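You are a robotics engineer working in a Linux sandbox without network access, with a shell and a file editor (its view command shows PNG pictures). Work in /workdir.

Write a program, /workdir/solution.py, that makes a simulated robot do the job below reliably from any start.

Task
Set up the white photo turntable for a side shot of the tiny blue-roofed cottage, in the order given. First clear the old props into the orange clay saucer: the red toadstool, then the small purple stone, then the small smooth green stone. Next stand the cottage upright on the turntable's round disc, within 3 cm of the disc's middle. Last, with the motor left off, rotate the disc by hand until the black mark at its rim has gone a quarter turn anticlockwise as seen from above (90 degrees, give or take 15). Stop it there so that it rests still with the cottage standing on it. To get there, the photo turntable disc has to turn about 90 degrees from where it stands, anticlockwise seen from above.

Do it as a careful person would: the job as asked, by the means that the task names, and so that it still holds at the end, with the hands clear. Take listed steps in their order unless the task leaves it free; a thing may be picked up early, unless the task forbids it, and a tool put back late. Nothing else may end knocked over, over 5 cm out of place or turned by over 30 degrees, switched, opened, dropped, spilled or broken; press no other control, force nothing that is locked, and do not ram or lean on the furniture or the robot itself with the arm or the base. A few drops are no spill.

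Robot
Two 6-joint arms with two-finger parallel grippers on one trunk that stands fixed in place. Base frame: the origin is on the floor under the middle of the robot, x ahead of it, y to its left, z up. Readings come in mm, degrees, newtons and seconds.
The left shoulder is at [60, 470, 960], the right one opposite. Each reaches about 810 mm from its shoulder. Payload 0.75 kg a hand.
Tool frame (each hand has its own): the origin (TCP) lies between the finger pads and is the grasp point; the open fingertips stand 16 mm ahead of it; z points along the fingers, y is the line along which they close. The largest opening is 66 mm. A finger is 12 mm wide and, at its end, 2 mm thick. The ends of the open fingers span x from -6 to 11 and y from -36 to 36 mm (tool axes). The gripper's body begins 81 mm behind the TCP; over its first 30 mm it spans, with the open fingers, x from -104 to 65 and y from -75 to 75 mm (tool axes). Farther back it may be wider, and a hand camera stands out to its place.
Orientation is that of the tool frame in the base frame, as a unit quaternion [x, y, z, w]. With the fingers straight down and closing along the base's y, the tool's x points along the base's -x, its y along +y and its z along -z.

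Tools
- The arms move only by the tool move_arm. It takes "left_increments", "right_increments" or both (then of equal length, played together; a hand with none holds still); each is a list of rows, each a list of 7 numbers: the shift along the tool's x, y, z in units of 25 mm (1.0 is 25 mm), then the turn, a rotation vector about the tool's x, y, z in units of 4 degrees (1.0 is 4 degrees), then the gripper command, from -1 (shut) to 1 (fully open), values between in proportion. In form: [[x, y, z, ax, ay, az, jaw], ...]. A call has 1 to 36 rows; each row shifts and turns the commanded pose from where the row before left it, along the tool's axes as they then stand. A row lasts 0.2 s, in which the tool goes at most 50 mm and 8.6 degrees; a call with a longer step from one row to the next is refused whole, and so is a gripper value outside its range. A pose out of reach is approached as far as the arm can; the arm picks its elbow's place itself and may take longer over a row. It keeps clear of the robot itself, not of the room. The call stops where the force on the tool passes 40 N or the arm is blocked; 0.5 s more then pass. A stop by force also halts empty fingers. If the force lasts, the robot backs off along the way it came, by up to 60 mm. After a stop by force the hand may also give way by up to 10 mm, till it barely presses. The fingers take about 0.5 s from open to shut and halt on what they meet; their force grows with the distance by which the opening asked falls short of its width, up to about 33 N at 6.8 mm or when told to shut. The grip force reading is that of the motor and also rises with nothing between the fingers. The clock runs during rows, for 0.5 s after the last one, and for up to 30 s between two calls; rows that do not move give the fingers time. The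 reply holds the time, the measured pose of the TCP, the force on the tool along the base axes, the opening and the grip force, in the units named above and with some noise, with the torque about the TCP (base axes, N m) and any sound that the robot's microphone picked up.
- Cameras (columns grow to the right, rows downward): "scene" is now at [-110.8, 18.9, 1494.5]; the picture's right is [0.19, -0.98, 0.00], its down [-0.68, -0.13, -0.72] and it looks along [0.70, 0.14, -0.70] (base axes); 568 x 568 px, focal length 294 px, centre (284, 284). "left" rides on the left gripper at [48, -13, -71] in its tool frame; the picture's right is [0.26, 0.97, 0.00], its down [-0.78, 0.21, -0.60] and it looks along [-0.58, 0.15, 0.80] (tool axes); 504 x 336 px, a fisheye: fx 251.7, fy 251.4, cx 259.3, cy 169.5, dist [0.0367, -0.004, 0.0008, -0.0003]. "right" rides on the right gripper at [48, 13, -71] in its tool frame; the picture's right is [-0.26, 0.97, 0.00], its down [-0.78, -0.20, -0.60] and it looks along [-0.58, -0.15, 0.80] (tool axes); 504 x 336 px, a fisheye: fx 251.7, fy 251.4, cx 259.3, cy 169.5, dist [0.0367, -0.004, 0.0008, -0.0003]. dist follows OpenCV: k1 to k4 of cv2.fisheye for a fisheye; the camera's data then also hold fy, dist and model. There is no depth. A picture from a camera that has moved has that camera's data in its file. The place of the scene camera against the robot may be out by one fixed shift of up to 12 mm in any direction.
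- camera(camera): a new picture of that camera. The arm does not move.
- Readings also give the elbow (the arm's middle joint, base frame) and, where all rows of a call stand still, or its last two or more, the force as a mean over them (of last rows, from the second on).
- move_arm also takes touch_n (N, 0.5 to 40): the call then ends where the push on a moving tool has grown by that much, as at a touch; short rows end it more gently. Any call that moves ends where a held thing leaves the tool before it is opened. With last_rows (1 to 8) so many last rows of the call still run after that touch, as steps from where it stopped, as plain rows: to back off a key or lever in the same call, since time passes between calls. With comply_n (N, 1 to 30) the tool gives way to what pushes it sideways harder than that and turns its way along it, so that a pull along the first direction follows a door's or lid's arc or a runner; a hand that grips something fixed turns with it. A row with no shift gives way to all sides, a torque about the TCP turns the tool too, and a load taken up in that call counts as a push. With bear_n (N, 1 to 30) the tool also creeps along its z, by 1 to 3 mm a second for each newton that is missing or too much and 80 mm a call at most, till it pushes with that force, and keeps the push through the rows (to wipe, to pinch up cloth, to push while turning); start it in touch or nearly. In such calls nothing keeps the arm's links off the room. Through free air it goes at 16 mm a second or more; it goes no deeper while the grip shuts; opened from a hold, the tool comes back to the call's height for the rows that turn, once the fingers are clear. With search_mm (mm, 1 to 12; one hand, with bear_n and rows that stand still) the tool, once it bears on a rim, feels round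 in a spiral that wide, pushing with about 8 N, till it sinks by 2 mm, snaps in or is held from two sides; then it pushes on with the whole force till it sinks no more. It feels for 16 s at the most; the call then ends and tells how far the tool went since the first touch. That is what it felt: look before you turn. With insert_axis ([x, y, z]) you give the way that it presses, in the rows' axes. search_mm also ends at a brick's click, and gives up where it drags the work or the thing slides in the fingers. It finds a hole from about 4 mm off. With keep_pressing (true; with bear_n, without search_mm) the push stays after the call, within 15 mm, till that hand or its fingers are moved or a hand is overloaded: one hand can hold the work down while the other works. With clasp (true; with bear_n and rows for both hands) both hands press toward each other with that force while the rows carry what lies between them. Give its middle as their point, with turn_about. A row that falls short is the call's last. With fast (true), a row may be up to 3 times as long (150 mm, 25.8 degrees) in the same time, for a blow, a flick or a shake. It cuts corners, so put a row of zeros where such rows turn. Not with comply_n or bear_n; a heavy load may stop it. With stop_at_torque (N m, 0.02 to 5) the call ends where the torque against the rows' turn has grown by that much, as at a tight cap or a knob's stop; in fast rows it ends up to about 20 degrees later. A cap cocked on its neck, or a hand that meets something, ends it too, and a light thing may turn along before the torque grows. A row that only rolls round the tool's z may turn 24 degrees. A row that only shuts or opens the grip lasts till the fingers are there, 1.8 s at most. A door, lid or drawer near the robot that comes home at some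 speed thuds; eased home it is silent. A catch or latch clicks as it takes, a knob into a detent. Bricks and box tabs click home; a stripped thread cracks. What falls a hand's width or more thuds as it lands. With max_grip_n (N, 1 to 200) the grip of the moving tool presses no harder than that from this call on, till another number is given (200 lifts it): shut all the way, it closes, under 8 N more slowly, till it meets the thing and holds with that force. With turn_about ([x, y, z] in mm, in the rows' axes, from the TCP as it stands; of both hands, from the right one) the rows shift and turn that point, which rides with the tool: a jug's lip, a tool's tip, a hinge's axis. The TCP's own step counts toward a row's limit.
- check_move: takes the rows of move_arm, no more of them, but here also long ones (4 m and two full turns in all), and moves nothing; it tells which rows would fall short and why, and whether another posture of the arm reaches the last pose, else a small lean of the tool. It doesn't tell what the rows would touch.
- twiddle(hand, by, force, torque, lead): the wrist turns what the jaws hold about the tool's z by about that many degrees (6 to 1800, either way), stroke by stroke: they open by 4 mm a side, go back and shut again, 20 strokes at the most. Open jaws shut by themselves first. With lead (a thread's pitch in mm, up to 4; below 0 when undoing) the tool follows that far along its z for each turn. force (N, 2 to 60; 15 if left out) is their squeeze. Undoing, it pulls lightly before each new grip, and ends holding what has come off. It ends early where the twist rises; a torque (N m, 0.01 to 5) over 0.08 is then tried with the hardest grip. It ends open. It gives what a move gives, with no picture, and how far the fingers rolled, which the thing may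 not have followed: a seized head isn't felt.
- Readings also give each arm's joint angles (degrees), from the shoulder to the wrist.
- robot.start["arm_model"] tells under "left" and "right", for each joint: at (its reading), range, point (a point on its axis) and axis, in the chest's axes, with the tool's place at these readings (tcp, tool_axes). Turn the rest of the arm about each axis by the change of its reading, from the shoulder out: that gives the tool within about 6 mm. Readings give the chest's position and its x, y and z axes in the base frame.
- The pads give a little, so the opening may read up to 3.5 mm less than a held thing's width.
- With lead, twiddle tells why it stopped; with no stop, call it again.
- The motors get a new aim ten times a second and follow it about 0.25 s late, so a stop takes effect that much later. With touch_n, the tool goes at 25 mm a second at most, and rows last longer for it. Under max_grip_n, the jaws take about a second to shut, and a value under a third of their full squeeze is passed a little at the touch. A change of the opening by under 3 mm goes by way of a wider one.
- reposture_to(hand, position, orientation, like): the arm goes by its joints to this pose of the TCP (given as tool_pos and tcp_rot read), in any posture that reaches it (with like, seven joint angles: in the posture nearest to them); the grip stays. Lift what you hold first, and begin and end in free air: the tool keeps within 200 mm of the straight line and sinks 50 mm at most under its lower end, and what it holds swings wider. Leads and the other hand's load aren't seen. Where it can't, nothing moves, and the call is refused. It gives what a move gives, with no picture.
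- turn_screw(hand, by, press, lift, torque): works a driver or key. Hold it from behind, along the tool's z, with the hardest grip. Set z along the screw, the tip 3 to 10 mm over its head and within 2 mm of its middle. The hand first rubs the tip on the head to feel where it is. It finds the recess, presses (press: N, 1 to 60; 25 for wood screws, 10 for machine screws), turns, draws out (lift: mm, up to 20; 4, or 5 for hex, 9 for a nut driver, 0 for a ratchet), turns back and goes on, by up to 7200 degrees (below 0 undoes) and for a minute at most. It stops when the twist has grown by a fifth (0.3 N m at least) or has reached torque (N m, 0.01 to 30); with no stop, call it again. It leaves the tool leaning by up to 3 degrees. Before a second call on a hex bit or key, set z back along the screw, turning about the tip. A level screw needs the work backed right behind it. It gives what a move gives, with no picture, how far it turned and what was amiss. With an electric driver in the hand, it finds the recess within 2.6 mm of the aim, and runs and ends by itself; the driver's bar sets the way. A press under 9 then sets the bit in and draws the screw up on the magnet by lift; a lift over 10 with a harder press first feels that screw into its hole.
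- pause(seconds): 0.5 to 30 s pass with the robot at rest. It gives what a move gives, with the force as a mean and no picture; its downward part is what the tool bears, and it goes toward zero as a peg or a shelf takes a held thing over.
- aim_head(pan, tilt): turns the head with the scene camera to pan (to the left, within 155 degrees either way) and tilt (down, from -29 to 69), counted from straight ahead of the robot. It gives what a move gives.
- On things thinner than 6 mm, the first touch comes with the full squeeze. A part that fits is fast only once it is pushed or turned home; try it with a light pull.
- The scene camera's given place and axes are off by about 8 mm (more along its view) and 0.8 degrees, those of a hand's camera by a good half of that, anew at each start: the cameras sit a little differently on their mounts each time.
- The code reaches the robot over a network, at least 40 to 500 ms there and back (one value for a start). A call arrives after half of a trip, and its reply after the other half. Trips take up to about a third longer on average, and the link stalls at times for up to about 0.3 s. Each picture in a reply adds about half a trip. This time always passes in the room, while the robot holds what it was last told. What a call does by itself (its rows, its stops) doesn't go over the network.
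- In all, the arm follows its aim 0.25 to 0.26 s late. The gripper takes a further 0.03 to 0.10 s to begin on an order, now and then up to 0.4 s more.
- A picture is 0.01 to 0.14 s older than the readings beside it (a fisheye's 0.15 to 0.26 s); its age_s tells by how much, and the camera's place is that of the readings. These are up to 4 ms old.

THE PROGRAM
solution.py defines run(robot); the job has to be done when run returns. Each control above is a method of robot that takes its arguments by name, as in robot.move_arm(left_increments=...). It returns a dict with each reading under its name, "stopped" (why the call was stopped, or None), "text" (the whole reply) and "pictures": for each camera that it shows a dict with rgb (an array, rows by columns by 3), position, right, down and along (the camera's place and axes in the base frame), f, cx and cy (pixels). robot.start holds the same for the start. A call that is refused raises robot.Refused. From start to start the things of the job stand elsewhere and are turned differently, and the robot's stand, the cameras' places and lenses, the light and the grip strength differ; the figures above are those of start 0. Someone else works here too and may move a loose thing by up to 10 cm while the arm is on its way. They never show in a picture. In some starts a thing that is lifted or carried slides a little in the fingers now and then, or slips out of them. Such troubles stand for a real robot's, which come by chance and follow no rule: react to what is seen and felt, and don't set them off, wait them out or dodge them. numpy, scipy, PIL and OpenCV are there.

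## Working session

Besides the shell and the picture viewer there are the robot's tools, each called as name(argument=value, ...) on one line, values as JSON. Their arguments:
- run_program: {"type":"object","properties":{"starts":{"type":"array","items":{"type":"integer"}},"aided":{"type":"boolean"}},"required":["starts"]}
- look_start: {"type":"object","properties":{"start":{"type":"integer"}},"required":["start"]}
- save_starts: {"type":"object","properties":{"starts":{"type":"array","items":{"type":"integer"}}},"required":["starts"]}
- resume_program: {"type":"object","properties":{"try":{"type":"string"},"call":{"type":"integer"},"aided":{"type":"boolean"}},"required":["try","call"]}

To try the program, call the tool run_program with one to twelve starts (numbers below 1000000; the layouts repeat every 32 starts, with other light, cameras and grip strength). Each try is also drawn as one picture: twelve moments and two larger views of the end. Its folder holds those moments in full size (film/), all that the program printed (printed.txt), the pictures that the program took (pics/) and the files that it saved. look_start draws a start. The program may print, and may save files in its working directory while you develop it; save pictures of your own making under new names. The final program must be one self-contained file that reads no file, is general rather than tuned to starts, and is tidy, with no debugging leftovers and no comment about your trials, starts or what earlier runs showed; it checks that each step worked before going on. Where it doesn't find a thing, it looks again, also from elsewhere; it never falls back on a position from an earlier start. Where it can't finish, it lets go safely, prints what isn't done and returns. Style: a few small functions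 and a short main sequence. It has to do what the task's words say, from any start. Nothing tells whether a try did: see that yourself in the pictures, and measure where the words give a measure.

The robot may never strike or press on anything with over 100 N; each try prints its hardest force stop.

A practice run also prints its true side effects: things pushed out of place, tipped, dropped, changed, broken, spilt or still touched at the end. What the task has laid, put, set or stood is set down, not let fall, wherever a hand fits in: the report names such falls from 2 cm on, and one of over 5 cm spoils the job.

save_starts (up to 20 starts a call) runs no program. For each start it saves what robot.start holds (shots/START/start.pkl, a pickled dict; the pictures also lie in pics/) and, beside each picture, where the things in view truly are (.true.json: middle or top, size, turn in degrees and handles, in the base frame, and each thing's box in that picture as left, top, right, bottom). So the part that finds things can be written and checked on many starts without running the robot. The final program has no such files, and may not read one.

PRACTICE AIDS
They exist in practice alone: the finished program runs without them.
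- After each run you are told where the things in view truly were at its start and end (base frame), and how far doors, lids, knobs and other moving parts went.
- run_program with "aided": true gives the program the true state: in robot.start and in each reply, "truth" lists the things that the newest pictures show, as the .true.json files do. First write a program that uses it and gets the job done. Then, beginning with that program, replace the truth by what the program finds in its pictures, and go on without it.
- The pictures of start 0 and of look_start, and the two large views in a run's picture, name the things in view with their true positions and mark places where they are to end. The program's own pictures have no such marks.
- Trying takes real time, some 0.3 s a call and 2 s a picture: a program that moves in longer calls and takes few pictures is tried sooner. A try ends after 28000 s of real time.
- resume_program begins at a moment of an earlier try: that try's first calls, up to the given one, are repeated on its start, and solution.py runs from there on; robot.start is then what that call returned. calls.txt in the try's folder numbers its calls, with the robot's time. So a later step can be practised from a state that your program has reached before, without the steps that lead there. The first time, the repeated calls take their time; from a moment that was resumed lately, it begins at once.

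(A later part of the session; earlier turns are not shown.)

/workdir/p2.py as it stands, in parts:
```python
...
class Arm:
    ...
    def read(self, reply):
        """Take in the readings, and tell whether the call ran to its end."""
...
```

run_program(starts=[415,407,398,396,411,404,408,403,395,399,388,392], aided=false)

```text
start 415: the program ran to its end; ended at 655 s after 398 calls; force stops 0; side effects: none; picture: runs/022_start415/film.png
truly, at the start (base frame, mm): clay toadstool middle [670.0, 135.0, 1002.0], turned -1.0 degrees; clay saucer middle [450.0, -90.0, 889.0], turned 83.0 degrees; tumbled jade middle [484.0, -251.0, 889.0], turned -62.0 degrees; tiny cottage middle [632.0, -213.0, 898.0], turned -175.0 degrees; turntable disc top [590.0, 170.0, 988.0], turned -90.0 degrees; photo turntable disc middle [590.0, 170.0, 982.0], turned to -0.0 degrees (shut 0.0, open 360.0); twine reel crank middle [540.0, 630.0, 1045.0], turned to -0.0 degrees (shut 0.0, open 360.0); fern leaf middle [470.0, 750.0, 881.0], turned -180.0 degrees; clip jar clip middle [474.0, -410.0, 1047.0], turned to 0.0 degrees (shut 0.0, open 150.0); clip jar lid middle [529.0, -410.0, 1052.0], turned to -0.0 degrees (shut 0.0, open 220.0); clip jar middle [530.0, -410.0, 962.0], turned -90.0 degrees
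truly, at the end (base frame, mm): clay toadstool middle [458.0, -105.0, 898.0], turned 2.0 degrees; clay saucer middle [446.0, -92.0, 889.0], turned 84.0 degrees; tumbled amethyst middle [442.0, -73.0, 893.0], turned 147.0 degrees; tumbled jade middle [430.0, -96.0, 893.0], turned 39.0 degrees; tiny cottage middle [588.0, 168.0, 1006.0], turned -26.0 degrees; turntable disc top [590.0, 170.0, 988.0], turned 3.0 degrees; photo turntable disc middle [590.0, 170.0, 982.0], turned to 93.0 degrees (shut 0.0, open 360.0); clip jar clip middle [474.0, -570.0, 1047.0], turned to 0.0 degrees (shut 0.0, open 150.0); clip jar lid middle [529.0, -570.0, 1052.0], turned to -0.0 degrees (shut 0.0, open 220.0); twine reel crank middle [540.0, 630.0, 1045.0], turned to -0.0 degrees (shut 0.0, open 360.0); clip jar clip middle [474.0, -410.0, 1047.0], turned to 0.0 degrees (shut 0.0, open 150.0); clip jar lid middle [529.0, -410.0, 1052.0], turned to -0.0 degrees (shut 0.0, open 220.0); clip jar middle [530.0, -570.0, 962.0], turned -90.0 degrees; small spray bottle trigger middle [639.0, -630.0, 1060.0], turned to -0.0 degrees (shut 0.0, open 20.0); clip jar middle [530.0, -410.0, 962.0], turned -90.0 degrees; fern leaf middle [470.0, 750.0, 881.0], turned -180.0 degrees
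truly, parts that move: photo turntable disc turns from 0 (shut) to 360 (open) degrees: -0 at the start, -0.8 to 93 on the way, 93 at the end; twine reel crank turns from 0 (shut) to 360 (open) degrees: -0 at the start, -0 to -0 on the way, -0 at the end; clip jar clip turns from 0 (shut) to 150 (open) degrees: 0 at the start, 0 to 0 on the way, 0 at the end; clip jar lid turns from 0 (shut) to 220 (open) degrees: -0 at the start, -0 to -0 on the way, -0 at the end; clip jar lid turns from 0 (shut) to 220 (open) degrees: -0 at the start, -0 to -0 on the way, -0 at the end; clip jar lid turns from 0 (shut) to 220 (open) degrees: -0 at the start, -0 to -0 on the way, -0 at the end; small spray bottle trigger turns from 0 (shut) to 20 (open) degrees: -0 at the start, -0 to -0 on the way, -0 at the end; photo turntable switch turns from 0 (shut) to 90 (open) degrees: 0 at the start, 0 to 0 on the way, 0 at the end

start 407: the program ran to its end; ended at 525 s after 335 calls; force stops 0; side effects: none; picture: runs/022_start407/film.png
truly, at the start (base frame, mm): clay toadstool middle [512.0, 301.0, 1002.0], turned -84.0 degrees; clay saucer middle [492.0, 10.0, 889.0], turned 42.0 degrees; tumbled amethyst middle [567.0, 286.0, 997.0], turned 42.0 degrees; tumbled jade middle [495.0, -150.0, 889.0], turned -113.0 degrees; tiny cottage middle [683.0, -83.0, 898.0], turned 22.0 degrees; turntable disc top [590.0, 270.0, 988.0], turned -90.0 degrees; photo turntable disc middle [590.0, 270.0, 982.0], turned to 0.0 degrees (shut 0.0, open 360.0); clip jar clip middle [474.0, -454.0, 1047.0], turned to 0.0 degrees (shut 0.0, open 150.0); clip jar lid middle [529.0, -454.0, 1052.0], turned to -0.0 degrees (shut 0.0, open 220.0); clip jar clip middle [474.0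, -294.0, 1047.0], turned to 0.0 degrees (shut 0.0, open 150.0); clip jar lid middle [529.0, -294.0, 1052.0], turned to -0.0 degrees (shut 0.0, open 220.0); clip jar middle [530.0, -454.0, 962.0], turned -90.0 degrees; photo turntable switch middle [427.0, 370.0, 932.0], turned to 0.0 degrees (shut 0.0, open 90.0); small spray bottle trigger middle [639.0, -514.0, 1060.0], turned to -0.0 degrees (shut 0.0, open 20.0); clip jar middle [530.0, -294.0, 962.0], turned -90.0 degrees; small spray bottle middle [670.0, -514.0, 992.0], turned 0.0 degrees
truly, at the end (base frame, mm): clay toadstool middle [502.0, -4.0, 898.0], turned -133.0 degrees; clay saucer middle [487.0, 8.0, 889.0], turned 45.0 degrees; tumbled amethyst middle [481.0, 27.0, 893.0], turned -58.0 degrees; tumbled jade middle [472.0, 1.0, 893.0], turned -150.0 degrees; tiny cottage middle [588.0, 271.0, 1006.0], turned 61.0 degrees; turntable disc top [590.0, 270.0, 988.0], turned 2.0 degrees; photo turntable disc middle [590.0, 270.0, 982.0], turned to 92.4 degrees (shut 0.0, open 360.0); clip jar clip middle [474.0, -454.0, 1047.0], turned to 0.0 degrees (shut 0.0, open 150.0); clip jar lid middle [529.0, -454.0, 1052.0], turned to -0.0 degrees (shut 0.0, open 220.0); twine reel crank middle [540.0, 730.0, 1045.0], turned to -0.0 degrees (shut 0.0, open 360.0); clip jar clip middle [474.0, -294.0, 1047.0], turned to 0.0 degrees (shut 0.0, open 150.0); small spray bottle trigger middle [639.0, -514.0, 1060.0], turned to -0.0 degrees (shut 0.0, open 20.0); photo turntable switch middle [427.0, 370.0, 932.0], turned to 0.0 degrees (shut 0.0, open 90.0); clip jar middle [530.0, -454.0, 962.0], turned -90.0 degrees; clip jar lid middle [529.0, -294.0, 1052.0], turned to -0.0 degrees (shut 0.0, open 220.0)
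truly, parts that move: photo turntable disc turns from 0 (shut) to 360 (open) degrees: 0 at the start, -1.1 to 92.4 on the way, 92.4 at the end; clip jar clip turns from 0 (shut) to 150 (open) degrees: 0 at the start, 0 to 0 on the way, 0 at the end; clip jar lid turns from 0 (shut) to 220 (open) degrees: -0 at the start, -0 to -0 on the way, -0 at the end; clip jar clip turns from 0 (shut) to 150 (open) degrees: 0 at the start, 0 to 0 on the way, 0 at the end; clip jar lid turns from 0 (shut) to 220 (open) degrees: -0 at the start, -0 to -0 on the way, -0 at the end; photo turntable switch turns from 0 (shut) to 90 (open) degrees: 0 at the start, 0 to 0 on the way, 0 at the end; small spray bottle trigger turns from 0 (shut) to 20 (open) degrees: -0 at the start, -0 to -0 on the way, -0 at the end; twine reel crank turns from 0 (shut) to 360 (open) degrees: -0 at the start, -0 to -0 on the way, -0 at the end

start 398: the program ran to its end; ended at 473 s after 239 calls; force stops 0; side effects: none; picture: runs/022_start398/film.png
truly, at the start (base frame, mm): clay toadstool middle [431.0, 246.0, 1002.0], turned 163.0 degrees; clay saucer middle [477.0, 10.0, 889.0], turned -18.0 degrees; tumbled amethyst middle [491.0, 344.0, 997.0], turned -95.0 degrees; tumbled jade middle [389.0, -103.0, 889.0], turned -11.0 degrees; tiny cottage middle [571.0, 65.0, 898.0], turned -134.0 degrees; turntable disc top [490.0, 320.0, 988.0], turned -90.0 degrees; photo turntable disc middle [490.0, 320.0, 982.0], turned to 0.0 degrees (shut 0.0, open 360.0); clip jar clip middle [374.0, -348.0, 1047.0], turned to 0.0 degrees (shut 0.0, open 150.0); clip jar lid middle [429.0, -348.0, 1052.0], turned to -0.0 degrees (shut 0.0, open 220.0); small spray bottle trigger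 middle [539.0, -408.0, 1060.0], turned to -0.0 degrees (shut 0.0, open 20.0); clip jar middle [430.0, -348.0, 962.0], turned -90.0 degrees; clip jar clip middle [374.0, -188.0, 1047.0], turned to 0.0 degrees (shut 0.0, open 150.0); clip jar lid middle [429.0, -188.0, 1052.0], turned to -0.0 degrees (shut 0.0, open 220.0); photo turntable switch middle [327.0, 420.0, 932.0], turned to 0.0 degrees (shut 0.0, open 90.0); small spray bottle middle [570.0, -408.0, 992.0], turned 0.0 degrees; clip jar middle [430.0, -188.0, 962.0], turned -90.0 degrees
truly, at the end (base frame, mm): clay toadstool middle [490.0, 3.0, 898.0], turned -178.0 degrees; clay saucer middle [475.0, 12.0, 889.0], turned -16.0 degrees; tumbled amethyst middle [462.0, 27.0, 893.0], turned -49.0 degrees; tumbled jade middle [461.0, -1.0, 894.0], turned 82.0 degrees; tiny cottage middle [490.0, 318.0, 1006.0], turned -127.0 degrees; turntable disc top [490.0, 320.0, 988.0], turned 6.0 degrees; photo turntable disc middle [490.0, 320.0, 982.0], turned to 95.7 degrees (shut 0.0, open 360.0); twine reel crank middle [440.0, 780.0, 1045.0], turned to -0.0 degrees (shut 0.0, open 360.0); clip jar clip middle [374.0, -348.0, 1047.0], turned to 0.0 degrees (shut 0.0, open 150.0); clip jar lid middle [429.0, -348.0, 1052.0], turned to -0.0 degrees (shut 0.0, open 220.0); small spray bottle trigger middle [539.0, -408.0, 1060.0], turned to -0.0 degrees (shut 0.0, open 20.0); photo turntable switch middle [327.0, 420.0, 932.0], turned to 0.0 degrees (shut 0.0, open 90.0); clip jar middle [430.0, -348.0, 962.0], turned -90.0 degrees; small spray bottle middle [570.0, -408.0, 992.0], turned 0.0 degrees
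truly, parts that move: photo turntable disc turns from 0 (shut) to 360 (open) degrees: 0 at the start, -2.2 to 96.2 on the way, 95.7 at the end; clip jar clip turns from 0 (shut) to 150 (open) degrees: 0 at the start, 0 to 0 on the way, 0 at the end; clip jar lid turns from 0 (shut) to 220 (open) degrees: -0 at the start, -0 to -0 on the way, -0 at the end; small spray bottle trigger turns from 0 (shut) to 20 (open) degrees: -0 at the start, -0 to -0 on the way, -0 at the end; clip jar clip turns from 0 (shut) to 150 (open) degrees: 0 at the start, 0 to 0 on the way, 0 at the end; clip jar lid turns from 0 (shut) to 220 (open) degrees: -0 at the start, -0 to -0 on the way, -0 at the end; photo turntable switch turns from 0 (shut) to 90 (open) degrees: 0 at the start, 0 to 0 on the way, 0 at the end; twine reel crank turns from 0 (shut) to 360 (open) degrees: -0 at the start, -0 to -0 on the way, -0 at the end

start 396: the program ran to its end; ended at 389 s after 256 calls; force stops 0; side effects: none; picture: runs/022_start396/film.png
truly, at the start (base frame, mm): clay toadstool middle [465.0, 258.0, 1002.0], turned 138.0 degrees; clay saucer middle [400.0, -56.0, 889.0], turned -24.0 degrees; tumbled amethyst middle [472.0, 335.0, 997.0], turned 167.0 degrees; tumbled jade middle [421.0, 73.0, 889.0], turned 17.0 degrees; tiny cottage middle [585.0, 84.0, 898.0], turned -114.0 degrees; turntable disc top [440.0, 320.0, 988.0], turned -90.0 degrees; photo turntable disc middle [440.0, 320.0, 982.0], turned to 0.0 degrees (shut 0.0, open 360.0); clip jar clip middle [324.0, -415.0, 1047.0], turned to 0.0 degrees (shut 0.0, open 150.0); clip jar lid middle [379.0, -415.0, 1052.0], turned to -0.0 degrees (shut 0.0, open 220.0); small spray bottle trigger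 middle [489.0, -475.0, 1060.0], turned to -0.0 degrees (shut 0.0, open 20.0); clip jar middle [380.0, -415.0, 962.0], turned -90.0 degrees; clip jar clip middle [324.0, -255.0, 1047.0], turned to 0.0 degrees (shut 0.0, open 150.0); clip jar lid middle [379.0, -255.0, 1052.0], turned to -0.0 degrees (shut 0.0, open 220.0); photo turntable switch middle [277.0, 420.0, 932.0], turned to 0.0 degrees (shut 0.0, open 90.0); small spray bottle middle [520.0, -475.0, 992.0], turned 0.0 degrees; clip jar middle [380.0, -255.0, 962.0], turned -90.0 degrees
truly, at the end (base frame, mm): clay toadstool middle [406.0, -64.0, 898.0], turned 126.0 degrees; clay saucer middle [392.0, -52.0, 889.0], turned -23.0 degrees; tumbled amethyst middle [383.0, -32.0, 893.0], turned 104.0 degrees; tumbled jade middle [372.0, -60.0, 897.0], turned 35.0 degrees; tiny cottage middle [437.0, 318.0, 1006.0], turned -14.0 degrees; turntable disc top [440.0, 320.0, 988.0], turned 3.0 degrees; photo turntable disc middle [440.0, 320.0, 982.0], turned to 92.5 degrees (shut 0.0, open 360.0); clip jar clip middle [324.0, -415.0, 1047.0], turned to 0.0 degrees (shut 0.0, open 150.0); clip jar lid middle [379.0, -415.0, 1052.0], turned to -0.0 degrees (shut 0.0, open 220.0); small spray bottle trigger middle [489.0, -475.0, 1060.0], turned to -0.0 degrees (shut 0.0, open 20.0); twine reel crank middle [390.0, 780.0, 1045.0], turned to -0.0 degrees (shut 0.0, open 360.0); clip jar middle [380.0, -415.0, 962.0], turned -90.0 degrees; photo turntable switch middle [277.0, 420.0, 932.0], turned to 0.0 degrees (shut 0.0, open 90.0); small spray bottle middle [520.0, -475.0, 992.0], turned 0.0 degrees; clip jar lid middle [379.0, -255.0, 1052.0], turned to -0.0 degrees (shut 0.0, open 220.0)
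truly, parts that move: photo turntable disc turns from 0 (shut) to 360 (open) degrees: 0 at the start, -0.9 to 93 on the way, 92.5 at the end; clip jar clip turns from 0 (shut) to 150 (open) degrees: 0 at the start, 0 to 0 on the way, 0 at the end; clip jar lid turns from 0 (shut) to 220 (open) degrees: -0 at the start, -0 to -0 on the way, -0 at the end; small spray bottle trigger turns from 0 (shut) to 20 (open) degrees: -0 at the start, -0 to -0 on the way, -0 at the end; clip jar clip turns from 0 (shut) to 150 (open) degrees: 0 at the start, 0 to 0 on the way, 0 at the end; clip jar lid turns from 0 (shut) to 220 (open) degrees: -0 at the start, -0 to -0 on the way, -0 at the end; photo turntable switch turns from 0 (shut) to 90 (open) degrees: 0 at the start, 0 to 0 on the way, 0 at the end; twine reel crank turns from 0 (shut) to 360 (open) degrees: -0 at the start, -0 to -0 on the way, -0 at the end

start 411: the program ran to its end; ended at 392 s after 259 calls; force stops 0; side effects: none; picture: runs/022_start411/film.png
truly, at the start (base frame, mm): clay toadstool middle [581.0, 338.0, 1002.0], turned -13.0 degrees; clay saucer middle [478.0, -120.0, 889.0], turned -18.0 degrees; tumbled amethyst middle [573.0, 274.0, 997.0], turned 11.0 degrees; tumbled jade middle [568.0, -46.0, 889.0], turned -17.0 degrees; tiny cottage middle [472.0, 18.0, 898.0], turned -4.0 degrees; turntable disc top [540.0, 270.0, 988.0], turned -90.0 degrees; photo turntable disc middle [540.0, 270.0, 982.0], turned to 0.0 degrees (shut 0.0, open 360.0); clip jar clip middle [448.0, -270.0, 1047.0], turned to 0.0 degrees (shut 0.0, open 150.0); photo turntable switch middle [377.0, 370.0, 932.0], turned to 0.0 degrees (shut 0.0, open 90.0); clip jar lid middle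 [504.0, -270.0, 1052.0], turned to -0.0 degrees (shut 0.0, open 220.0); clip jar middle [504.0, -270.0, 962.0], turned -90.0 degrees; clip jar lid middle [504.0, -430.0, 1052.0], turned to -0.0 degrees (shut 0.0, open 220.0); moss cushion middle [610.0, -199.0, 893.0]
truly, at the end (base frame, mm): clay toadstool middle [487.0, -122.0, 898.0], turned 1.0 degrees; clay saucer middle [474.0, -119.0, 889.0], turned -14.0 degrees; tumbled amethyst middle [461.0, -101.0, 893.0], turned -75.0 degrees; tumbled jade middle [461.0, -137.0, 893.0], turned -34.0 degrees; tiny cottage middle [537.0, 273.0, 1006.0], turned 72.0 degrees; turntable disc top [540.0, 270.0, 988.0], turned 0.0 degrees; photo turntable disc middle [540.0, 270.0, 982.0], turned to 90.2 degrees (shut 0.0, open 360.0); clip jar clip middle [448.0, -430.0, 1047.0], turned to 0.0 degrees (shut 0.0, open 150.0); twine reel crank middle [490.0, 730.0, 1045.0], turned to -0.0 degrees (shut 0.0, open 360.0); clip jar lid middle [504.0, -430.0, 1052.0], turned to -0.0 degrees (shut 0.0, open 220.0); small spray bottle trigger middle [613.0, -490.0, 1060.0], turned to -0.0 degrees (shut 0.0, open 20.0); photo turntable switch middle [377.0, 370.0, 932.0], turned to 0.0 degrees (shut 0.0, open 90.0); clip jar middle [504.0, -430.0, 962.0], turned -90.0 degrees; clip jar clip middle [448.0, -270.0, 1047.0], turned to 0.0 degrees (shut 0.0, open 150.0); clip jar lid middle [504.0, -270.0, 1052.0], turned to -0.0 degrees (shut 0.0, open 220.0)
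truly, parts that move: photo turntable disc turns from 0 (shut) to 360 (open) degrees: 0 at the start, -13.6 to 91.2 on the way, 90.2 at the end; clip jar clip turns from 0 (shut) to 150 (open) degrees: 0 at the start, 0 to 0 on the way, 0 at the end; photo turntable switch turns from 0 (shut) to 90 (open) degrees: 0 at the start, 0 to 0 on the way, 0 at the end; clip jar lid turns from 0 (shut) to 220 (open) degrees: -0 at the start, -0 to -0 on the way, -0 at the end; clip jar lid turns from 0 (shut) to 220 (open) degrees: -0 at the start, -0 to -0 on the way, -0 at the end; twine reel crank turns from 0 (shut) to 360 (open) degrees: -0 at the start, -0 to -0 on the way, -0 at the end; small spray bottle trigger turns from 0 (shut) to 20 (open) degrees: -0 at the start, -0 to -0 on the way, -0 at the end; tampers drawer slides from 0 (shut) to 270 (open) mm: 0 at the start, 0 to 0 on the way, 0 at the end

start 404: the program ran to its end; ended at 490 s after 333 calls; force stops 0; side effects: none; picture: runs/022_start404/film.png
truly, at the start (base frame, mm): clay toadstool middle [528.0, 193.0, 1002.0], turned 82.0 degrees; clay saucer middle [469.0, -61.0, 889.0], turned -5.0 degrees; tumbled jade middle [576.0, -131.0, 889.0], turned 83.0 degrees; tiny cottage middle [669.0, -100.0, 898.0], turned -166.0 degrees; turntable disc top [590.0, 270.0, 988.0], turned -90.0 degrees; photo turntable disc middle [590.0, 270.0, 982.0], turned to 0.0 degrees (shut 0.0, open 360.0); clip jar clip middle [474.0, -450.0, 1047.0], turned to 0.0 degrees (shut 0.0, open 150.0); clip jar lid middle [529.0, -450.0, 1052.0], turned to -0.0 degrees (shut 0.0, open 220.0); clip jar lid middle [529.0, -290.0, 1052.0], turned to -0.0 degrees (shut 0.0, open 220.0);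 clip jar middle [530.0, -450.0, 962.0], turned -90.0 degrees; twine reel crank middle [540.0, 730.0, 1045.0], turned to -0.0 degrees (shut 0.0, open 360.0); small spray bottle trigger middle [639.0, -510.0, 1060.0], turned to -0.0 degrees (shut 0.0, open 20.0); clip jar middle [530.0, -290.0, 962.0], turned -90.0 degrees; fern leaf middle [470.0, 850.0, 881.0], turned -180.0 degrees; photo turntable switch middle [427.0, 370.0, 932.0], turned to 0.0 degrees (shut 0.0, open 90.0); small spray bottle middle [670.0, -510.0, 992.0], turned 0.0 degrees
truly, at the end (base frame, mm): clay toadstool middle [477.0, -74.0, 898.0], turned 88.0 degrees; clay saucer middle [464.0, -63.0, 889.0], turned -5.0 degrees; tumbled amethyst middle [457.0, -47.0, 893.0], turned 111.0 degrees; tumbled jade middle [445.0, -72.0, 893.0], turned 109.0 degrees; tiny cottage middle [589.0, 266.0, 1006.0], turned -103.0 degrees; turntable disc top [590.0, 270.0, 988.0], turned 1.0 degrees; photo turntable disc middle [590.0, 270.0, 982.0], turned to 91.1 degrees (shut 0.0, open 360.0); clip jar clip middle [474.0, -450.0, 1047.0], turned to 0.0 degrees (shut 0.0, open 150.0); clip jar lid middle [529.0, -450.0, 1052.0], turned to -0.0 degrees (shut 0.0, open 220.0); twine reel crank middle [540.0, 730.0, 1045.0], turned to -0.0 degrees (shut 0.0, open 360.0); small spray bottle trigger middle [639.0, -510.0, 1060.0], turned to -0.0 degrees (shut 0.0, open 20.0); clip jar clip middle [474.0, -290.0, 1047.0], turned to 0.0 degrees (shut 0.0, open 150.0); photo turntable switch middle [427.0, 370.0, 932.0], turned to 0.0 degrees (shut 0.0, open 90.0); clip jar middle [530.0, -450.0, 962.0], turned -90.0 degrees; clip jar lid middle [529.0, -290.0, 1052.0], turned to -0.0 degrees (shut 0.0, open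 220.0)
truly, parts that move: photo turntable disc turns from 0 (shut) to 360 (open) degrees: 0 at the start, -0.8 to 91.1 on the way, 91.1 at the end; clip jar clip turns from 0 (shut) to 150 (open) degrees: 0 at the start, 0 to 0 on the way, 0 at the end; clip jar lid turns from 0 (shut) to 220 (open) degrees: -0 at the start, -0 to -0 on the way, -0 at the end; clip jar lid turns from 0 (shut) to 220 (open) degrees: -0 at the start, -0 to -0 on the way, -0 at the end; twine reel crank turns from 0 (shut) to 360 (open) degrees: -0 at the start, -0 to -0 on the way, -0 at the end; small spray bottle trigger turns from 0 (shut) to 20 (open) degrees: -0 at the start, -0 to -0 on the way, -0 at the end; photo turntable switch turns from 0 (shut) to 90 (open) degrees: 0 at the start, 0 to 0 on the way, 0 at the end; tampers drawer slides from 0 (shut) to 270 (open) mm: 0 at the start, 0 to 0 on the way, 0 at the end

start 408: the program ran to its end; ended at 577 s after 335 calls; force stops 0; side effects: none; picture: runs/022_start408/film.png
truly, at the start (base frame, mm): clay toadstool middle [535.0, 187.0, 1002.0], turned 76.0 degrees; clay saucer middle [416.0, -5.0, 889.0], turned -26.0 degrees; tumbled amethyst middle [496.0, 244.0, 997.0], turned 82.0 degrees; tumbled jade middle [490.0, -173.0, 889.0], turned 51.0 degrees; tiny cottage middle [557.0, -58.0, 898.0], turned -11.0 degrees; turntable disc top [540.0, 220.0, 988.0], turned -90.0 degrees; photo turntable disc middle [540.0, 220.0, 982.0], turned to 0.0 degrees (shut 0.0, open 360.0); clip jar clip middle [424.0, -455.0, 1047.0], turned to 0.0 degrees (shut 0.0, open 150.0); clip jar lid middle [479.0, -455.0, 1052.0], turned to -0.0 degrees (shut 0.0, open 220.0); clip jar lid middle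 [479.0, -295.0, 1052.0], turned to -0.0 degrees (shut 0.0, open 220.0); clip jar middle [480.0, -455.0, 962.0], turned -90.0 degrees; photo turntable switch middle [377.0, 320.0, 932.0], turned to 0.0 degrees (shut 0.0, open 90.0); small spray bottle trigger middle [589.0, -515.0, 1060.0], turned to -0.0 degrees (shut 0.0, open 20.0); clip jar middle [480.0, -295.0, 962.0], turned -90.0 degrees; small spray bottle middle [620.0, -515.0, 992.0], turned 0.0 degrees; moss cushion middle [609.0, -350.0, 893.0]
truly, at the end (base frame, mm): clay toadstool middle [425.0, -19.0, 898.0], turned 113.0 degrees; clay saucer middle [410.0, -11.0, 889.0], turned -26.0 degrees; tumbled amethyst middle [400.0, 8.0, 893.0], turned 109.0 degrees; tumbled jade middle [396.0, -21.0, 893.0], turned 29.0 degrees; tiny cottage middle [538.0, 220.0, 1006.0], turned -134.0 degrees; turntable disc top [540.0, 220.0, 988.0], turned -3.0 degrees; photo turntable disc middle [540.0, 220.0, 982.0], turned to 87.4 degrees (shut 0.0, open 360.0); clip jar clip middle [424.0, -455.0, 1047.0], turned to 0.0 degrees (shut 0.0, open 150.0); clip jar lid middle [479.0, -455.0, 1052.0], turned to -0.0 degrees (shut 0.0, open 220.0); twine reel crank middle [490.0, 680.0, 1045.0], turned to -0.0 degrees (shut 0.0, open 360.0); small spray bottle trigger middle [589.0, -515.0, 1060.0], turned to -0.0 degrees (shut 0.0, open 20.0); clip jar clip middle [424.0, -295.0, 1047.0], turned to 0.0 degrees (shut 0.0, open 150.0); clip jar middle [480.0, -455.0, 962.0], turned -90.0 degrees; clip jar lid middle [479.0, -295.0, 1052.0], turned to -0.0 degrees (shut 0.0, open 220.0); photo turntable switch middle [377.0, 320.0, 932.0], turned to 0.0 degrees (shut 0.0, open 90.0); small spray bottle middle [620.0,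 -515.0, 992.0], turned 0.0 degrees
truly, parts that move: photo turntable disc turns from 0 (shut) to 360 (open) degrees: 0 at the start, -2.8 to 87.4 on the way, 87.4 at the end; clip jar clip turns from 0 (shut) to 150 (open) degrees: 0 at the start, 0 to 0 on the way, 0 at the end; clip jar lid turns from 0 (shut) to 220 (open) degrees: -0 at the start, -0 to -0 on the way, -0 at the end; clip jar lid turns from 0 (shut) to 220 (open) degrees: -0 at the start, -0 to -0 on the way, -0 at the end; photo turntable switch turns from 0 (shut) to 90 (open) degrees: 0 at the start, 0 to 0 on the way, 0 at the end; small spray bottle trigger turns from 0 (shut) to 20 (open) degrees: -0 at the start, -0 to -0 on the way, -0 at the end; twine reel crank turns from 0 (shut) to 360 (open) degrees: -0 at the start, -0 to -0 on the way, -0 at the end; tampers drawer slides from 0 (shut) to 270 (open) mm: 0 at the start, 0 to 0 on the way, 0 at the end

start 403: the program ran to its end; ended at 426 s after 273 calls; force stops 0; side effects: none; picture: runs/022_start403/film.png
truly, at the start (base frame, mm): clay toadstool middle [622.0, 280.0, 1002.0], turned -86.0 degrees; clay saucer middle [450.0, 43.0, 889.0], turned -13.0 degrees; tumbled amethyst middle [527.0, 286.0, 997.0], turned -61.0 degrees; tumbled jade middle [500.0, -218.0, 889.0], turned -90.0 degrees; tiny cottage middle [615.0, 2.0, 898.0], turned -11.0 degrees; turntable disc top [590.0, 270.0, 988.0], turned -90.0 degrees; photo turntable disc middle [590.0, 270.0, 982.0], turned to -0.0 degrees (shut 0.0, open 360.0); clip jar clip middle [474.0, -467.0, 1047.0], turned to 0.0 degrees (shut 0.0, open 150.0); clip jar lid middle [529.0, -467.0, 1052.0], turned to -0.0 degrees (shut 0.0, open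 220.0); clip jar lid middle [529.0, -307.0, 1052.0], turned to -0.0 degrees (shut 0.0, open 220.0); clip jar middle [530.0, -467.0, 962.0], turned -90.0 degrees; twine reel crank middle [540.0, 730.0, 1045.0], turned to -0.0 degrees (shut 0.0, open 360.0); clip jar middle [530.0, -307.0, 962.0], turned -90.0 degrees; small spray bottle trigger middle [639.0, -527.0, 1060.0], turned to -0.0 degrees (shut 0.0, open 20.0); fern leaf middle [470.0, 850.0, 881.0], turned -180.0 degrees; small spray bottle middle [670.0, -527.0, 992.0], turned 0.0 degrees
truly, at the end (base frame, mm): clay toadstool middle [469.0, 52.0, 898.0], turned -68.0 degrees; clay saucer middle [452.0, 43.0, 889.0], turned -5.0 degrees; tumbled amethyst middle [431.0, 46.0, 893.0], turned -22.0 degrees; tumbled jade middle [455.0, 27.0, 893.0], turned 97.0 degrees; tiny cottage middle [590.0, 268.0, 1006.0], turned 102.0 degrees; turntable disc top [590.0, 270.0, 988.0], turned 5.0 degrees; photo turntable disc middle [590.0, 270.0, 982.0], turned to 94.6 degrees (shut 0.0, open 360.0); clip jar clip middle [474.0, -467.0, 1047.0], turned to 0.0 degrees (shut 0.0, open 150.0); clip jar lid middle [529.0, -467.0, 1052.0], turned to -0.0 degrees (shut 0.0, open 220.0); twine reel crank middle [540.0, 730.0, 1045.0], turned to -0.0 degrees (shut 0.0, open 360.0); clip jar clip middle [474.0, -307.0, 1047.0], turned to 0.0 degrees (shut 0.0, open 150.0); small spray bottle trigger middle [639.0, -527.0, 1060.0], turned to -0.0 degrees (shut 0.0, open 20.0); clip jar middle [530.0, -467.0, 962.0], turned -90.0 degrees; photo turntable switch middle [427.0, 370.0, 932.0], turned to 0.0 degrees (shut 0.0, open 90.0); clip jar lid middle [529.0, -307.0, 1052.0], turned to -0.0 degrees (shut 0.0, open 220.0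)
truly, parts that move: photo turntable disc turns from 0 (shut) to 360 (open) degrees: -0 at the start, -0 to 94.6 on the way, 94.6 at the end; clip jar clip turns from 0 (shut) to 150 (open) degrees: 0 at the start, 0 to 0 on the way, 0 at the end; clip jar lid turns from 0 (shut) to 220 (open) degrees: -0 at the start, -0 to -0 on the way, -0 at the end; clip jar lid turns from 0 (shut) to 220 (open) degrees: -0 at the start, -0 to -0 on the way, -0 at the end; twine reel crank turns from 0 (shut) to 360 (open) degrees: -0 at the start, -0 to -0 on the way, -0 at the end; small spray bottle trigger turns from 0 (shut) to 20 (open) degrees: -0 at the start, -0 to -0 on the way, -0 at the end; photo turntable switch turns from 0 (shut) to 90 (open) degrees: 0 at the start, 0 to 0 on the way, 0 at the end; tampers drawer slides from 0 (shut) to 270 (open) mm: 0 at the start, 0 to 0 on the way, 0 at the end
Trying again: the red toadstool is not where it was

start 395: the program ran to its end; ended at 546 s after 275 calls; force stops 0; side effects: none; picture: runs/022_start395/film.png
truly, at the start (base frame, mm): clay toadstool middle [560.0, 322.0, 1002.0], turned 131.0 degrees; clay saucer middle [425.0, 18.0, 889.0], turned 29.0 degrees; tumbled jade middle [487.0, -108.0, 889.0], turned 147.0 degrees; tiny cottage middle [601.0, -2.0, 898.0], turned 163.0 degrees; turntable disc top [490.0, 270.0, 988.0], turned -90.0 degrees; photo turntable disc middle [490.0, 270.0, 982.0], turned to -0.0 degrees (shut 0.0, open 360.0); clip jar clip middle [374.0, -456.0, 1047.0], turned to 0.0 degrees (shut 0.0, open 150.0); clip jar lid middle [429.0, -456.0, 1052.0], turned to -0.0 degrees (shut 0.0, open 220.0); clip jar clip middle [374.0, -296.0, 1047.0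], turned to 0.0 degrees (shut 0.0, open 150.0); clip jar lid middle [429.0, -296.0, 1052.0], turned to -0.0 degrees (shut 0.0, open 220.0); clip jar middle [430.0, -456.0, 962.0], turned -90.0 degrees; twine reel crank middle [440.0, 730.0, 1045.0], turned to -0.0 degrees (shut 0.0, open 360.0); small spray bottle trigger middle [539.0, -516.0, 1060.0], turned to -0.0 degrees (shut 0.0, open 20.0); clip jar middle [430.0, -296.0, 962.0], turned -90.0 degrees; small spray bottle middle [570.0, -516.0, 992.0], turned 0.0 degrees; fern leaf middle [370.0, 850.0, 881.0], turned -180.0 degrees
truly, at the end (base frame, mm): clay toadstool middle [434.0, 10.0, 898.0], turned 100.0 degrees; clay saucer middle [425.0, 20.0, 889.0], turned 27.0 degrees; tumbled amethyst middle [419.0, 40.0, 893.0], turned -59.0 degrees; tumbled jade middle [397.0, 18.0, 899.0], turned -130.0 degrees; tiny cottage middle [491.0, 261.0, 1006.0], turned -77.0 degrees; turntable disc top [490.0, 270.0, 988.0], turned 1.0 degrees; photo turntable disc middle [490.0, 270.0, 982.0], turned to 91.4 degrees (shut 0.0, open 360.0); clip jar clip middle [374.0, -456.0, 1047.0], turned to 0.0 degrees (shut 0.0, open 150.0); clip jar lid middle [429.0, -456.0, 1052.0], turned to -0.0 degrees (shut 0.0, open 220.0); twine reel crank middle [440.0, 730.0, 1045.0], turned to -0.0 degrees (shut 0.0, open 360.0); small spray bottle trigger middle [539.0, -516.0, 1060.0], turned to -0.0 degrees (shut 0.0, open 20.0); clip jar clip middle [374.0, -296.0, 1047.0], turned to 0.0 degrees (shut 0.0, open 150.0); clip jar middle [430.0, -456.0, 962.0], turned -90.0 degrees; clip jar lid middle [429.0, -296.0, 1052.0], turned to -0.0 degrees (shut 0.0, open 220.0); photo turntable switch middle [327.0, 370.0, 932.0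], turned to 0.0 degrees (shut 0.0, open 90.0); small spray bottle middle [570.0, -516.0, 992.0], turned 0.0 degrees
truly, parts that move: photo turntable disc turns from 0 (shut) to 360 (open) degrees: -0 at the start, -0 to 92.1 on the way, 91.4 at the end; clip jar clip turns from 0 (shut) to 150 (open) degrees: 0 at the start, 0 to 0 on the way, 0 at the end; clip jar lid turns from 0 (shut) to 220 (open) degrees: -0 at the start, -0 to -0 on the way, -0 at the end; clip jar clip turns from 0 (shut) to 150 (open) degrees: 0 at the start, 0 to 0 on the way, 0 at the end; clip jar lid turns from 0 (shut) to 220 (open) degrees: -0 at the start, -0 to -0 on the way, -0 at the end; twine reel crank turns from 0 (shut) to 360 (open) degrees: -0 at the start, -0 to -0 on the way, -0 at the end; small spray bottle trigger turns from 0 (shut) to 20 (open) degrees: -0 at the start, -0 to -0 on the way, -0 at the end; photo turntable switch turns from 0 (shut) to 90 (open) degrees: 0 at the start, 0 to 0 on the way, 0 at the end

start 399: the program ran to its end; ended at 400 s after 252 calls; force stops 0; side effects: none; picture: runs/022_start399/film.png
truly, at the start (base frame, mm): clay toadstool middle [475.0, 378.0, 1002.0], turned -114.0 degrees; clay saucer middle [417.0, 72.0, 889.0], turned -164.0 degrees; tumbled amethyst middle [541.0, 346.0, 997.0], turned -179.0 degrees; tumbled jade middle [521.0, 8.0, 889.0], turned -20.0 degrees; tiny cottage middle [580.0, 88.0, 898.0], turned 0.0 degrees; turntable disc top [540.0, 320.0, 988.0], turned -90.0 degrees; photo turntable disc middle [540.0, 320.0, 982.0], turned to -0.0 degrees (shut 0.0, open 360.0); clip jar clip middle [440.0, -380.0, 1047.0], turned to 0.0 degrees (shut 0.0, open 150.0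); clip jar lid middle [495.0, -380.0, 1052.0], turned to -0.0 degrees (shut 0.0, open 220.0); clip jar middle [496.0, -380.0, 962.0], turned -90.0 degrees; small spray bottle trigger middle [606.0, -440.0, 1060.0], turned to -0.0 degrees (shut 0.0, open 20.0); clip jar lid middle [495.0, -220.0, 1052.0], turned to -0.0 degrees (shut 0.0, open 220.0); twine reel crank middle [490.0, 780.0, 1045.0], turned to -0.0 degrees (shut 0.0, open 360.0); clip jar middle [496.0, -220.0, 962.0], turned -90.0 degrees; small spray bottle middle [637.0, -440.0, 992.0], turned 0.0 degrees; photo turntable switch middle [377.0, 420.0, 932.0], turned to 0.0 degrees (shut 0.0, open 90.0)
truly, at the end (base frame, mm): clay toadstool middle [432.0, 67.0, 898.0], turned -141.0 degrees; clay saucer middle [417.0, 72.0, 889.0], turned -161.0 degrees; tumbled amethyst middle [404.0, 89.0, 893.0], turned 106.0 degrees; tumbled jade middle [406.0, 58.0, 893.0], turned 63.0 degrees; tiny cottage middle [539.0, 318.0, 1006.0], turned 93.0 degrees; turntable disc top [540.0, 320.0, 988.0], turned 3.0 degrees; photo turntable disc middle [540.0, 320.0, 982.0], turned to 92.9 degrees (shut 0.0, open 360.0); clip jar clip middle [440.0, -380.0, 1047.0], turned to 0.0 degrees (shut 0.0, open 150.0); clip jar lid middle [495.0, -380.0, 1052.0], turned to -0.0 degrees (shut 0.0, open 220.0); twine reel crank middle [490.0, 780.0, 1045.0], turned to -0.0 degrees (shut 0.0, open 360.0); photo turntable switch middle [377.0, 420.0, 932.0], turned to 0.0 degrees (shut 0.0, open 90.0); small spray bottle trigger middle [606.0, -440.0, 1060.0], turned to -0.0 degrees (shut 0.0, open 20.0); clip jar middle [496.0, -380.0, 962.0], turned -90.0 degrees
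truly, parts that move: photo turntable disc turns from 0 (shut) to 360 (open) degrees: -0 at the start, -0 to 93.1 on the way, 92.9 at the end; clip jar clip turns from 0 (shut) to 150 (open) degrees: 0 at the start, 0 to 0 on the way, 0 at the end; clip jar lid turns from 0 (shut) to 220 (open) degrees: -0 at the start, -0 to -0 on the way, -0 at the end; small spray bottle trigger turns from 0 (shut) to 20 (open) degrees: -0 at the start, -0 to -0 on the way, -0 at the end; clip jar lid turns from 0 (shut) to 220 (open) degrees: -0 at the start, -0 to -0 on the way, -0 at the end; twine reel crank turns from 0 (shut) to 360 (open) degrees: -0 at the start, -0 to -0 on the way, -0 at the end; photo turntable switch turns from 0 (shut) to 90 (open) degrees: 0 at the start, 0 to 0 on the way, 0 at the end; clip jar lid turns from 0 (shut) to 220 (open) degrees: -0 at the start, -0 to -0 on the way, -0 at the end

start 388: the program ran to its end; ended at 425 s after 232 calls; force stops 0; side effects: none; picture: runs/022_start388/film.png
truly, at the start (base frame, mm): clay toadstool middle [589.0, 301.0, 1002.0], turned 113.0 degrees; clay saucer middle [520.0, 19.0, 889.0], turned 177.0 degrees; tumbled amethyst middle [502.0, 310.0, 997.0], turned -27.0 degrees; tumbled jade middle [468.0, -78.0, 889.0], turned -121.0 degrees; tiny cottage middle [533.0, 109.0, 898.0], turned -40.0 degrees; turntable disc top [540.0, 320.0, 988.0], turned -90.0 degrees; photo turntable disc middle [540.0, 320.0, 982.0], turned to -0.0 degrees (shut 0.0, open 360.0); clip jar clip middle [424.0, -351.0, 1047.0], turned to 0.0 degrees (shut 0.0, open 150.0); clip jar lid middle [479.0, -351.0, 1052.0], turned to -0.0 degrees (shut 0.0, open 220.0); clip jar middle [480.0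, -351.0, 962.0], turned -90.0 degrees; small spray bottle trigger middle [589.0, -411.0, 1060.0], turned to -0.0 degrees (shut 0.0, open 20.0); twine reel crank middle [490.0, 780.0, 1045.0], turned to -0.0 degrees (shut 0.0, open 360.0); clip jar clip middle [424.0, -191.0, 1047.0], turned to 0.0 degrees (shut 0.0, open 150.0); clip jar lid middle [479.0, -191.0, 1052.0], turned to -0.0 degrees (shut 0.0, open 220.0); small spray bottle middle [620.0, -411.0, 992.0], turned 0.0 degrees; clip jar middle [480.0, -191.0, 962.0], turned -90.0 degrees
truly, at the end (base frame, mm): clay toadstool middle [524.0, 12.0, 898.0], turned 78.0 degrees; clay saucer middle [512.0, 19.0, 889.0], turned 174.0 degrees; tumbled amethyst middle [507.0, 36.0, 893.0], turned -69.0 degrees; tumbled jade middle [497.0, 11.0, 893.0], turned -52.0 degrees; tiny cottage middle [538.0, 322.0, 1006.0], turned 57.0 degrees; turntable disc top [540.0, 320.0, 988.0], turned 4.0 degrees; photo turntable disc middle [540.0, 320.0, 982.0], turned to 93.8 degrees (shut 0.0, open 360.0); twine reel crank middle [490.0, 780.0, 1045.0], turned to -0.0 degrees (shut 0.0, open 360.0); clip jar clip middle [424.0, -351.0, 1047.0], turned to 0.0 degrees (shut 0.0, open 150.0); clip jar lid middle [479.0, -351.0, 1052.0], turned to -0.0 degrees (shut 0.0, open 220.0); photo turntable switch middle [377.0, 420.0, 932.0], turned to 0.0 degrees (shut 0.0, open 90.0); small spray bottle trigger middle [589.0, -411.0, 1060.0], turned to -0.0 degrees (shut 0.0, open 20.0); clip jar middle [480.0, -351.0, 962.0], turned -90.0 degrees
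truly, parts that move: photo turntable disc turns from 0 (shut) to 360 (open) degrees: -0 at the start, -0 to 94.1 on the way, 93.8 at the end; clip jar clip turns from 0 (shut) to 150 (open) degrees: 0 at the start, 0 to 0 on the way, 0 at the end; clip jar lid turns from 0 (shut) to 220 (open) degrees: -0 at the start, -0 to -0 on the way, -0 at the end; small spray bottle trigger turns from 0 (shut) to 20 (open) degrees: -0 at the start, -0 to -0 on the way, -0 at the end; twine reel crank turns from 0 (shut) to 360 (open) degrees: -0 at the start, -0 to -0 on the way, -0 at the end; clip jar clip turns from 0 (shut) to 150 (open) degrees: 0 at the start, 0 to 0 on the way, 0 at the end; clip jar lid turns from 0 (shut) to 220 (open) degrees: -0 at the start, -0 to -0 on the way, -0 at the end; photo turntable switch turns from 0 (shut) to 90 (open) degrees: 0 at the start, 0 to 0 on the way, 0 at the end

start 392: the program ran to its end; ended at 434 s after 252 calls; force stops 0; side effects: none; picture: runs/022_start392/film.png
truly, at the start (base frame, mm): clay toadstool middle [583.0, 270.0, 1002.0], turned 0.0 degrees; clay saucer middle [415.0, 46.0, 889.0], turned -9.0 degrees; tumbled amethyst middle [614.0, 340.0, 997.0], turned 59.0 degrees; tumbled jade middle [521.0, -68.0, 889.0], turned 125.0 degrees; tiny cottage middle [573.0, 39.0, 898.0], turned 69.0 degrees; turntable disc top [540.0, 320.0, 988.0], turned -90.0 degrees; photo turntable disc middle [540.0, 320.0, 982.0], turned to -0.0 degrees (shut 0.0, open 360.0); clip jar clip middle [424.0, -354.0, 1047.0], turned to 0.0 degrees (shut 0.0, open 150.0); clip jar lid middle [479.0, -354.0, 1052.0], turned to -0.0 degrees (shut 0.0, open 220.0); clip jar middle [480.0, -354.0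, 962.0], turned -90.0 degrees; small spray bottle trigger middle [589.0, -414.0, 1060.0], turned to -0.0 degrees (shut 0.0, open 20.0); photo turntable switch middle [377.0, 420.0, 932.0], turned to 0.0 degrees (shut 0.0, open 90.0); clip jar lid middle [479.0, -194.0, 1052.0], turned to -0.0 degrees (shut 0.0, open 220.0); small spray bottle middle [620.0, -414.0, 992.0], turned 0.0 degrees; clip jar middle [480.0, -194.0, 962.0], turned -90.0 degrees
truly, at the end (base frame, mm): clay toadstool middle [429.0, 38.0, 898.0], turned -22.0 degrees; clay saucer middle [414.0, 48.0, 889.0], turned -9.0 degrees; tumbled amethyst middle [408.0, 68.0, 893.0], turned -56.0 degrees; tumbled jade middle [398.0, 38.0, 894.0], turned -136.0 degrees; tiny cottage middle [540.0, 324.0, 1006.0], turned -158.0 degrees; turntable disc top [540.0, 320.0, 988.0], turned 4.0 degrees; photo turntable disc middle [540.0, 320.0, 982.0], turned to 93.9 degrees (shut 0.0, open 360.0); clip jar clip middle [424.0, -354.0, 1047.0], turned to 0.0 degrees (shut 0.0, open 150.0); twine reel crank middle [490.0, 780.0, 1045.0], turned to -0.0 degrees (shut 0.0, open 360.0); clip jar lid middle [479.0, -354.0, 1052.0], turned to -0.0 degrees (shut 0.0, open 220.0); photo turntable switch middle [377.0, 420.0, 932.0], turned to 0.0 degrees (shut 0.0, open 90.0); small spray bottle trigger middle [589.0, -414.0, 1060.0], turned to -0.0 degrees (shut 0.0, open 20.0); clip jar middle [480.0, -354.0, 962.0], turned -90.0 degrees
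truly, parts that move: photo turntable disc turns from 0 (shut) to 360 (open) degrees: -0 at the start, -2.1 to 94.1 on the way, 93.9 at the end; clip jar clip turns from 0 (shut) to 150 (open) degrees: 0 at the start, 0 to 0 on the way, 0 at the end; clip jar lid turns from 0 (shut) to 220 (open) degrees: -0 at the start, -0 to -0 on the way, -0 at the end; small spray bottle trigger turns from 0 (shut) to 20 (open) degrees: -0 at the start, -0 to -0 on the way, -0 at the end; photo turntable switch turns from 0 (shut) to 90 (open) degrees: 0 at the start, 0 to 0 on the way, 0 at the end; clip jar lid turns from 0 (shut) to 220 (open) degrees: -0 at the start, -0 to -0 on the way, -0 at the end; twine reel crank turns from 0 (shut) to 360 (open) degrees: -0 at the start, -0 to -0 on the way, -0 at the end; clip jar lid turns from 0 (shut) to 220 (open) degrees: -0 at the start, -0 to -0 on the way, -0 at the end
```

```bash
cd /workdir && awk 'length>120 {print FILENAME":"FNR": "$0}' p1.py p2.py | grep -v "# DEV"; python - <<'E'
import ast,collections
t=ast.parse(open('solution.py').read())
st=collections.Counter();ld=collections.Counter()
for n in ast.walk(t):
    if isinstance(n,ast.Name): (st if isinstance(n.ctx,ast.Store) else ld)[n.id]+=1
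    elif isinstance(n,ast.Attribute): (st if isinstance(n.ctx,ast.Store) else ld)[n.attr]+=1
    elif isinstance(n,(ast.FunctionDef,ast.ClassDef)): st[n.name]+=1
    elif isinstance(n,ast.alias): st[n.asname or n.name]+=1
    elif isinstance(n,ast.arg): st[n.arg]+=1
print('unused',[k for k in st if k not in ld])
print(sorted([(n.end_lineno-n.lineno+1,n.name) for n in ast.walk(t) if isinstance(n,ast.FunctionDef)])[-8:])
E
```

```text
p1.py:96:     """shape: points of its coloured part. tint: a score of log(R/G) and log(B/G), over 1 where it is surely that colour.
p1.py:97:     waist: the height at which it is gripped. awkward: the cost of each heading (from its long axis) and lean of the hand.
p1.py:105:         self.guesses += [(guise, yaw, 0.2) for yaw in ((60, 180, 300) if self.round else (60, 120)) if guise is not None]
p1.py:109:         askance = [np.linalg.norm((LEANS - LEANS[:, None] - turn) * (1, 2), axis=-1) / (rocks + 1) for turn in (0, upturn)]
p1.py:112:         self.grips = np.array([[hand_pose((waist + abs(side) / 3) * Z, heading, lean, side) @ pads for lean, side in LEANS]
p1.py:341:     """Bearing of the black mark from the disc's middle, or NaN: a thin dark streak that reaches from the rim into the white."""
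p2.py:42:         elbow = np.arccos(np.minimum(1, (x ** 2 + y ** 2 + z ** 2 - UPPER_ARM ** 2 - FOREARM ** 2) / (2 * UPPER_ARM * FOREARM)))
p2.py:43:         shoulder = np.arctan2(np.hypot(x, y), z) - np.arctan2(FOREARM * np.sin(elbow), UPPER_ARM + FOREARM * np.cos(elbow))
p2.py:87:             rows += [np.r_[shift / 25, turn / 4, 2 * self.opening / OPEN - 1].tolist() for shift, turn in self.steps_to(aim, count)]
p2.py:114:         """Close the last millimetres by the readings, without the shoulder, which sticks most. False if a touch ends it."""
p2.py:268:         points = np.vstack([self.furniture] + [carry(pose, thing.shape) for thing, pose in self.places.items() if thing is not but])
p2.py:286:     sightings = [(view, thing, pose, view.pixels(carry(pose, thing.middle))) for view, thing, pose in sightings if pose is not None]
p2.py:288:     middles = {thing: np.append(foot[:2], DISC if foot[2] > BENCH + 50 else BENCH) + thing.middle for thing, foot in feet.items()}
p2.py:291:     spread = np.ravel([[10] * 3, [0.7] * 3] + [(1.5, 0.7, 0.7), (3, 2, 3), (4, 4, 6), [0.4] * 3] * 2 + [[100] * 3] * len(THINGS))
p2.py:352:                 4 + 0.17 * back, 6 + 0.1 * back) for side, edge, back in grid((-1, 1), (-1, 1), (0, 8, 18, 30, 45, 60, 78))]
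p2.py:355:     return np.vstack([fingers, rail, bracket, (*1.13 * arm.mount[:3, 3], 13, 15), grid([0], [0], (-140, -HAND), [45], [20])])
p2.py:359:     """For each tool pose: 0 where hand and forearm have all the room they want, 1 where they touch or the wrist can't bend so."""
p2.py:418:         onward.append(placing_costs(scene, arm, thing, spots, WIDE) + thing.awkward + (thing.righting + finish).min(axis=-1))
p2.py:432:             yield costs.min(), arm, (heading, tilted[heading, :, lean].argmin()), goal @ thing.grips[heading, lean], goal
p2.py:452:         poses = np.array([arm.pose_at(joints) for joints in np.linspace([arm.joints] + way[:-1], way, 12).reshape(-1, 6)])
p2.py:472:         arm, grip, *_ = cheapest(scene, thing, {arm: grip_costs(arm, thing, place, WIDE, obstacles) + thing.awkward for arm in scene.arms})
unused ['run', '__init__', '_']
[(15, 'find_jars'), (15, 'matches'), (17, 'fit_cottage'), (17, 'survey'), (18, 'approach'), (18, 'cheapest'), (18, 'put'), (30, 'calibrate')]
```

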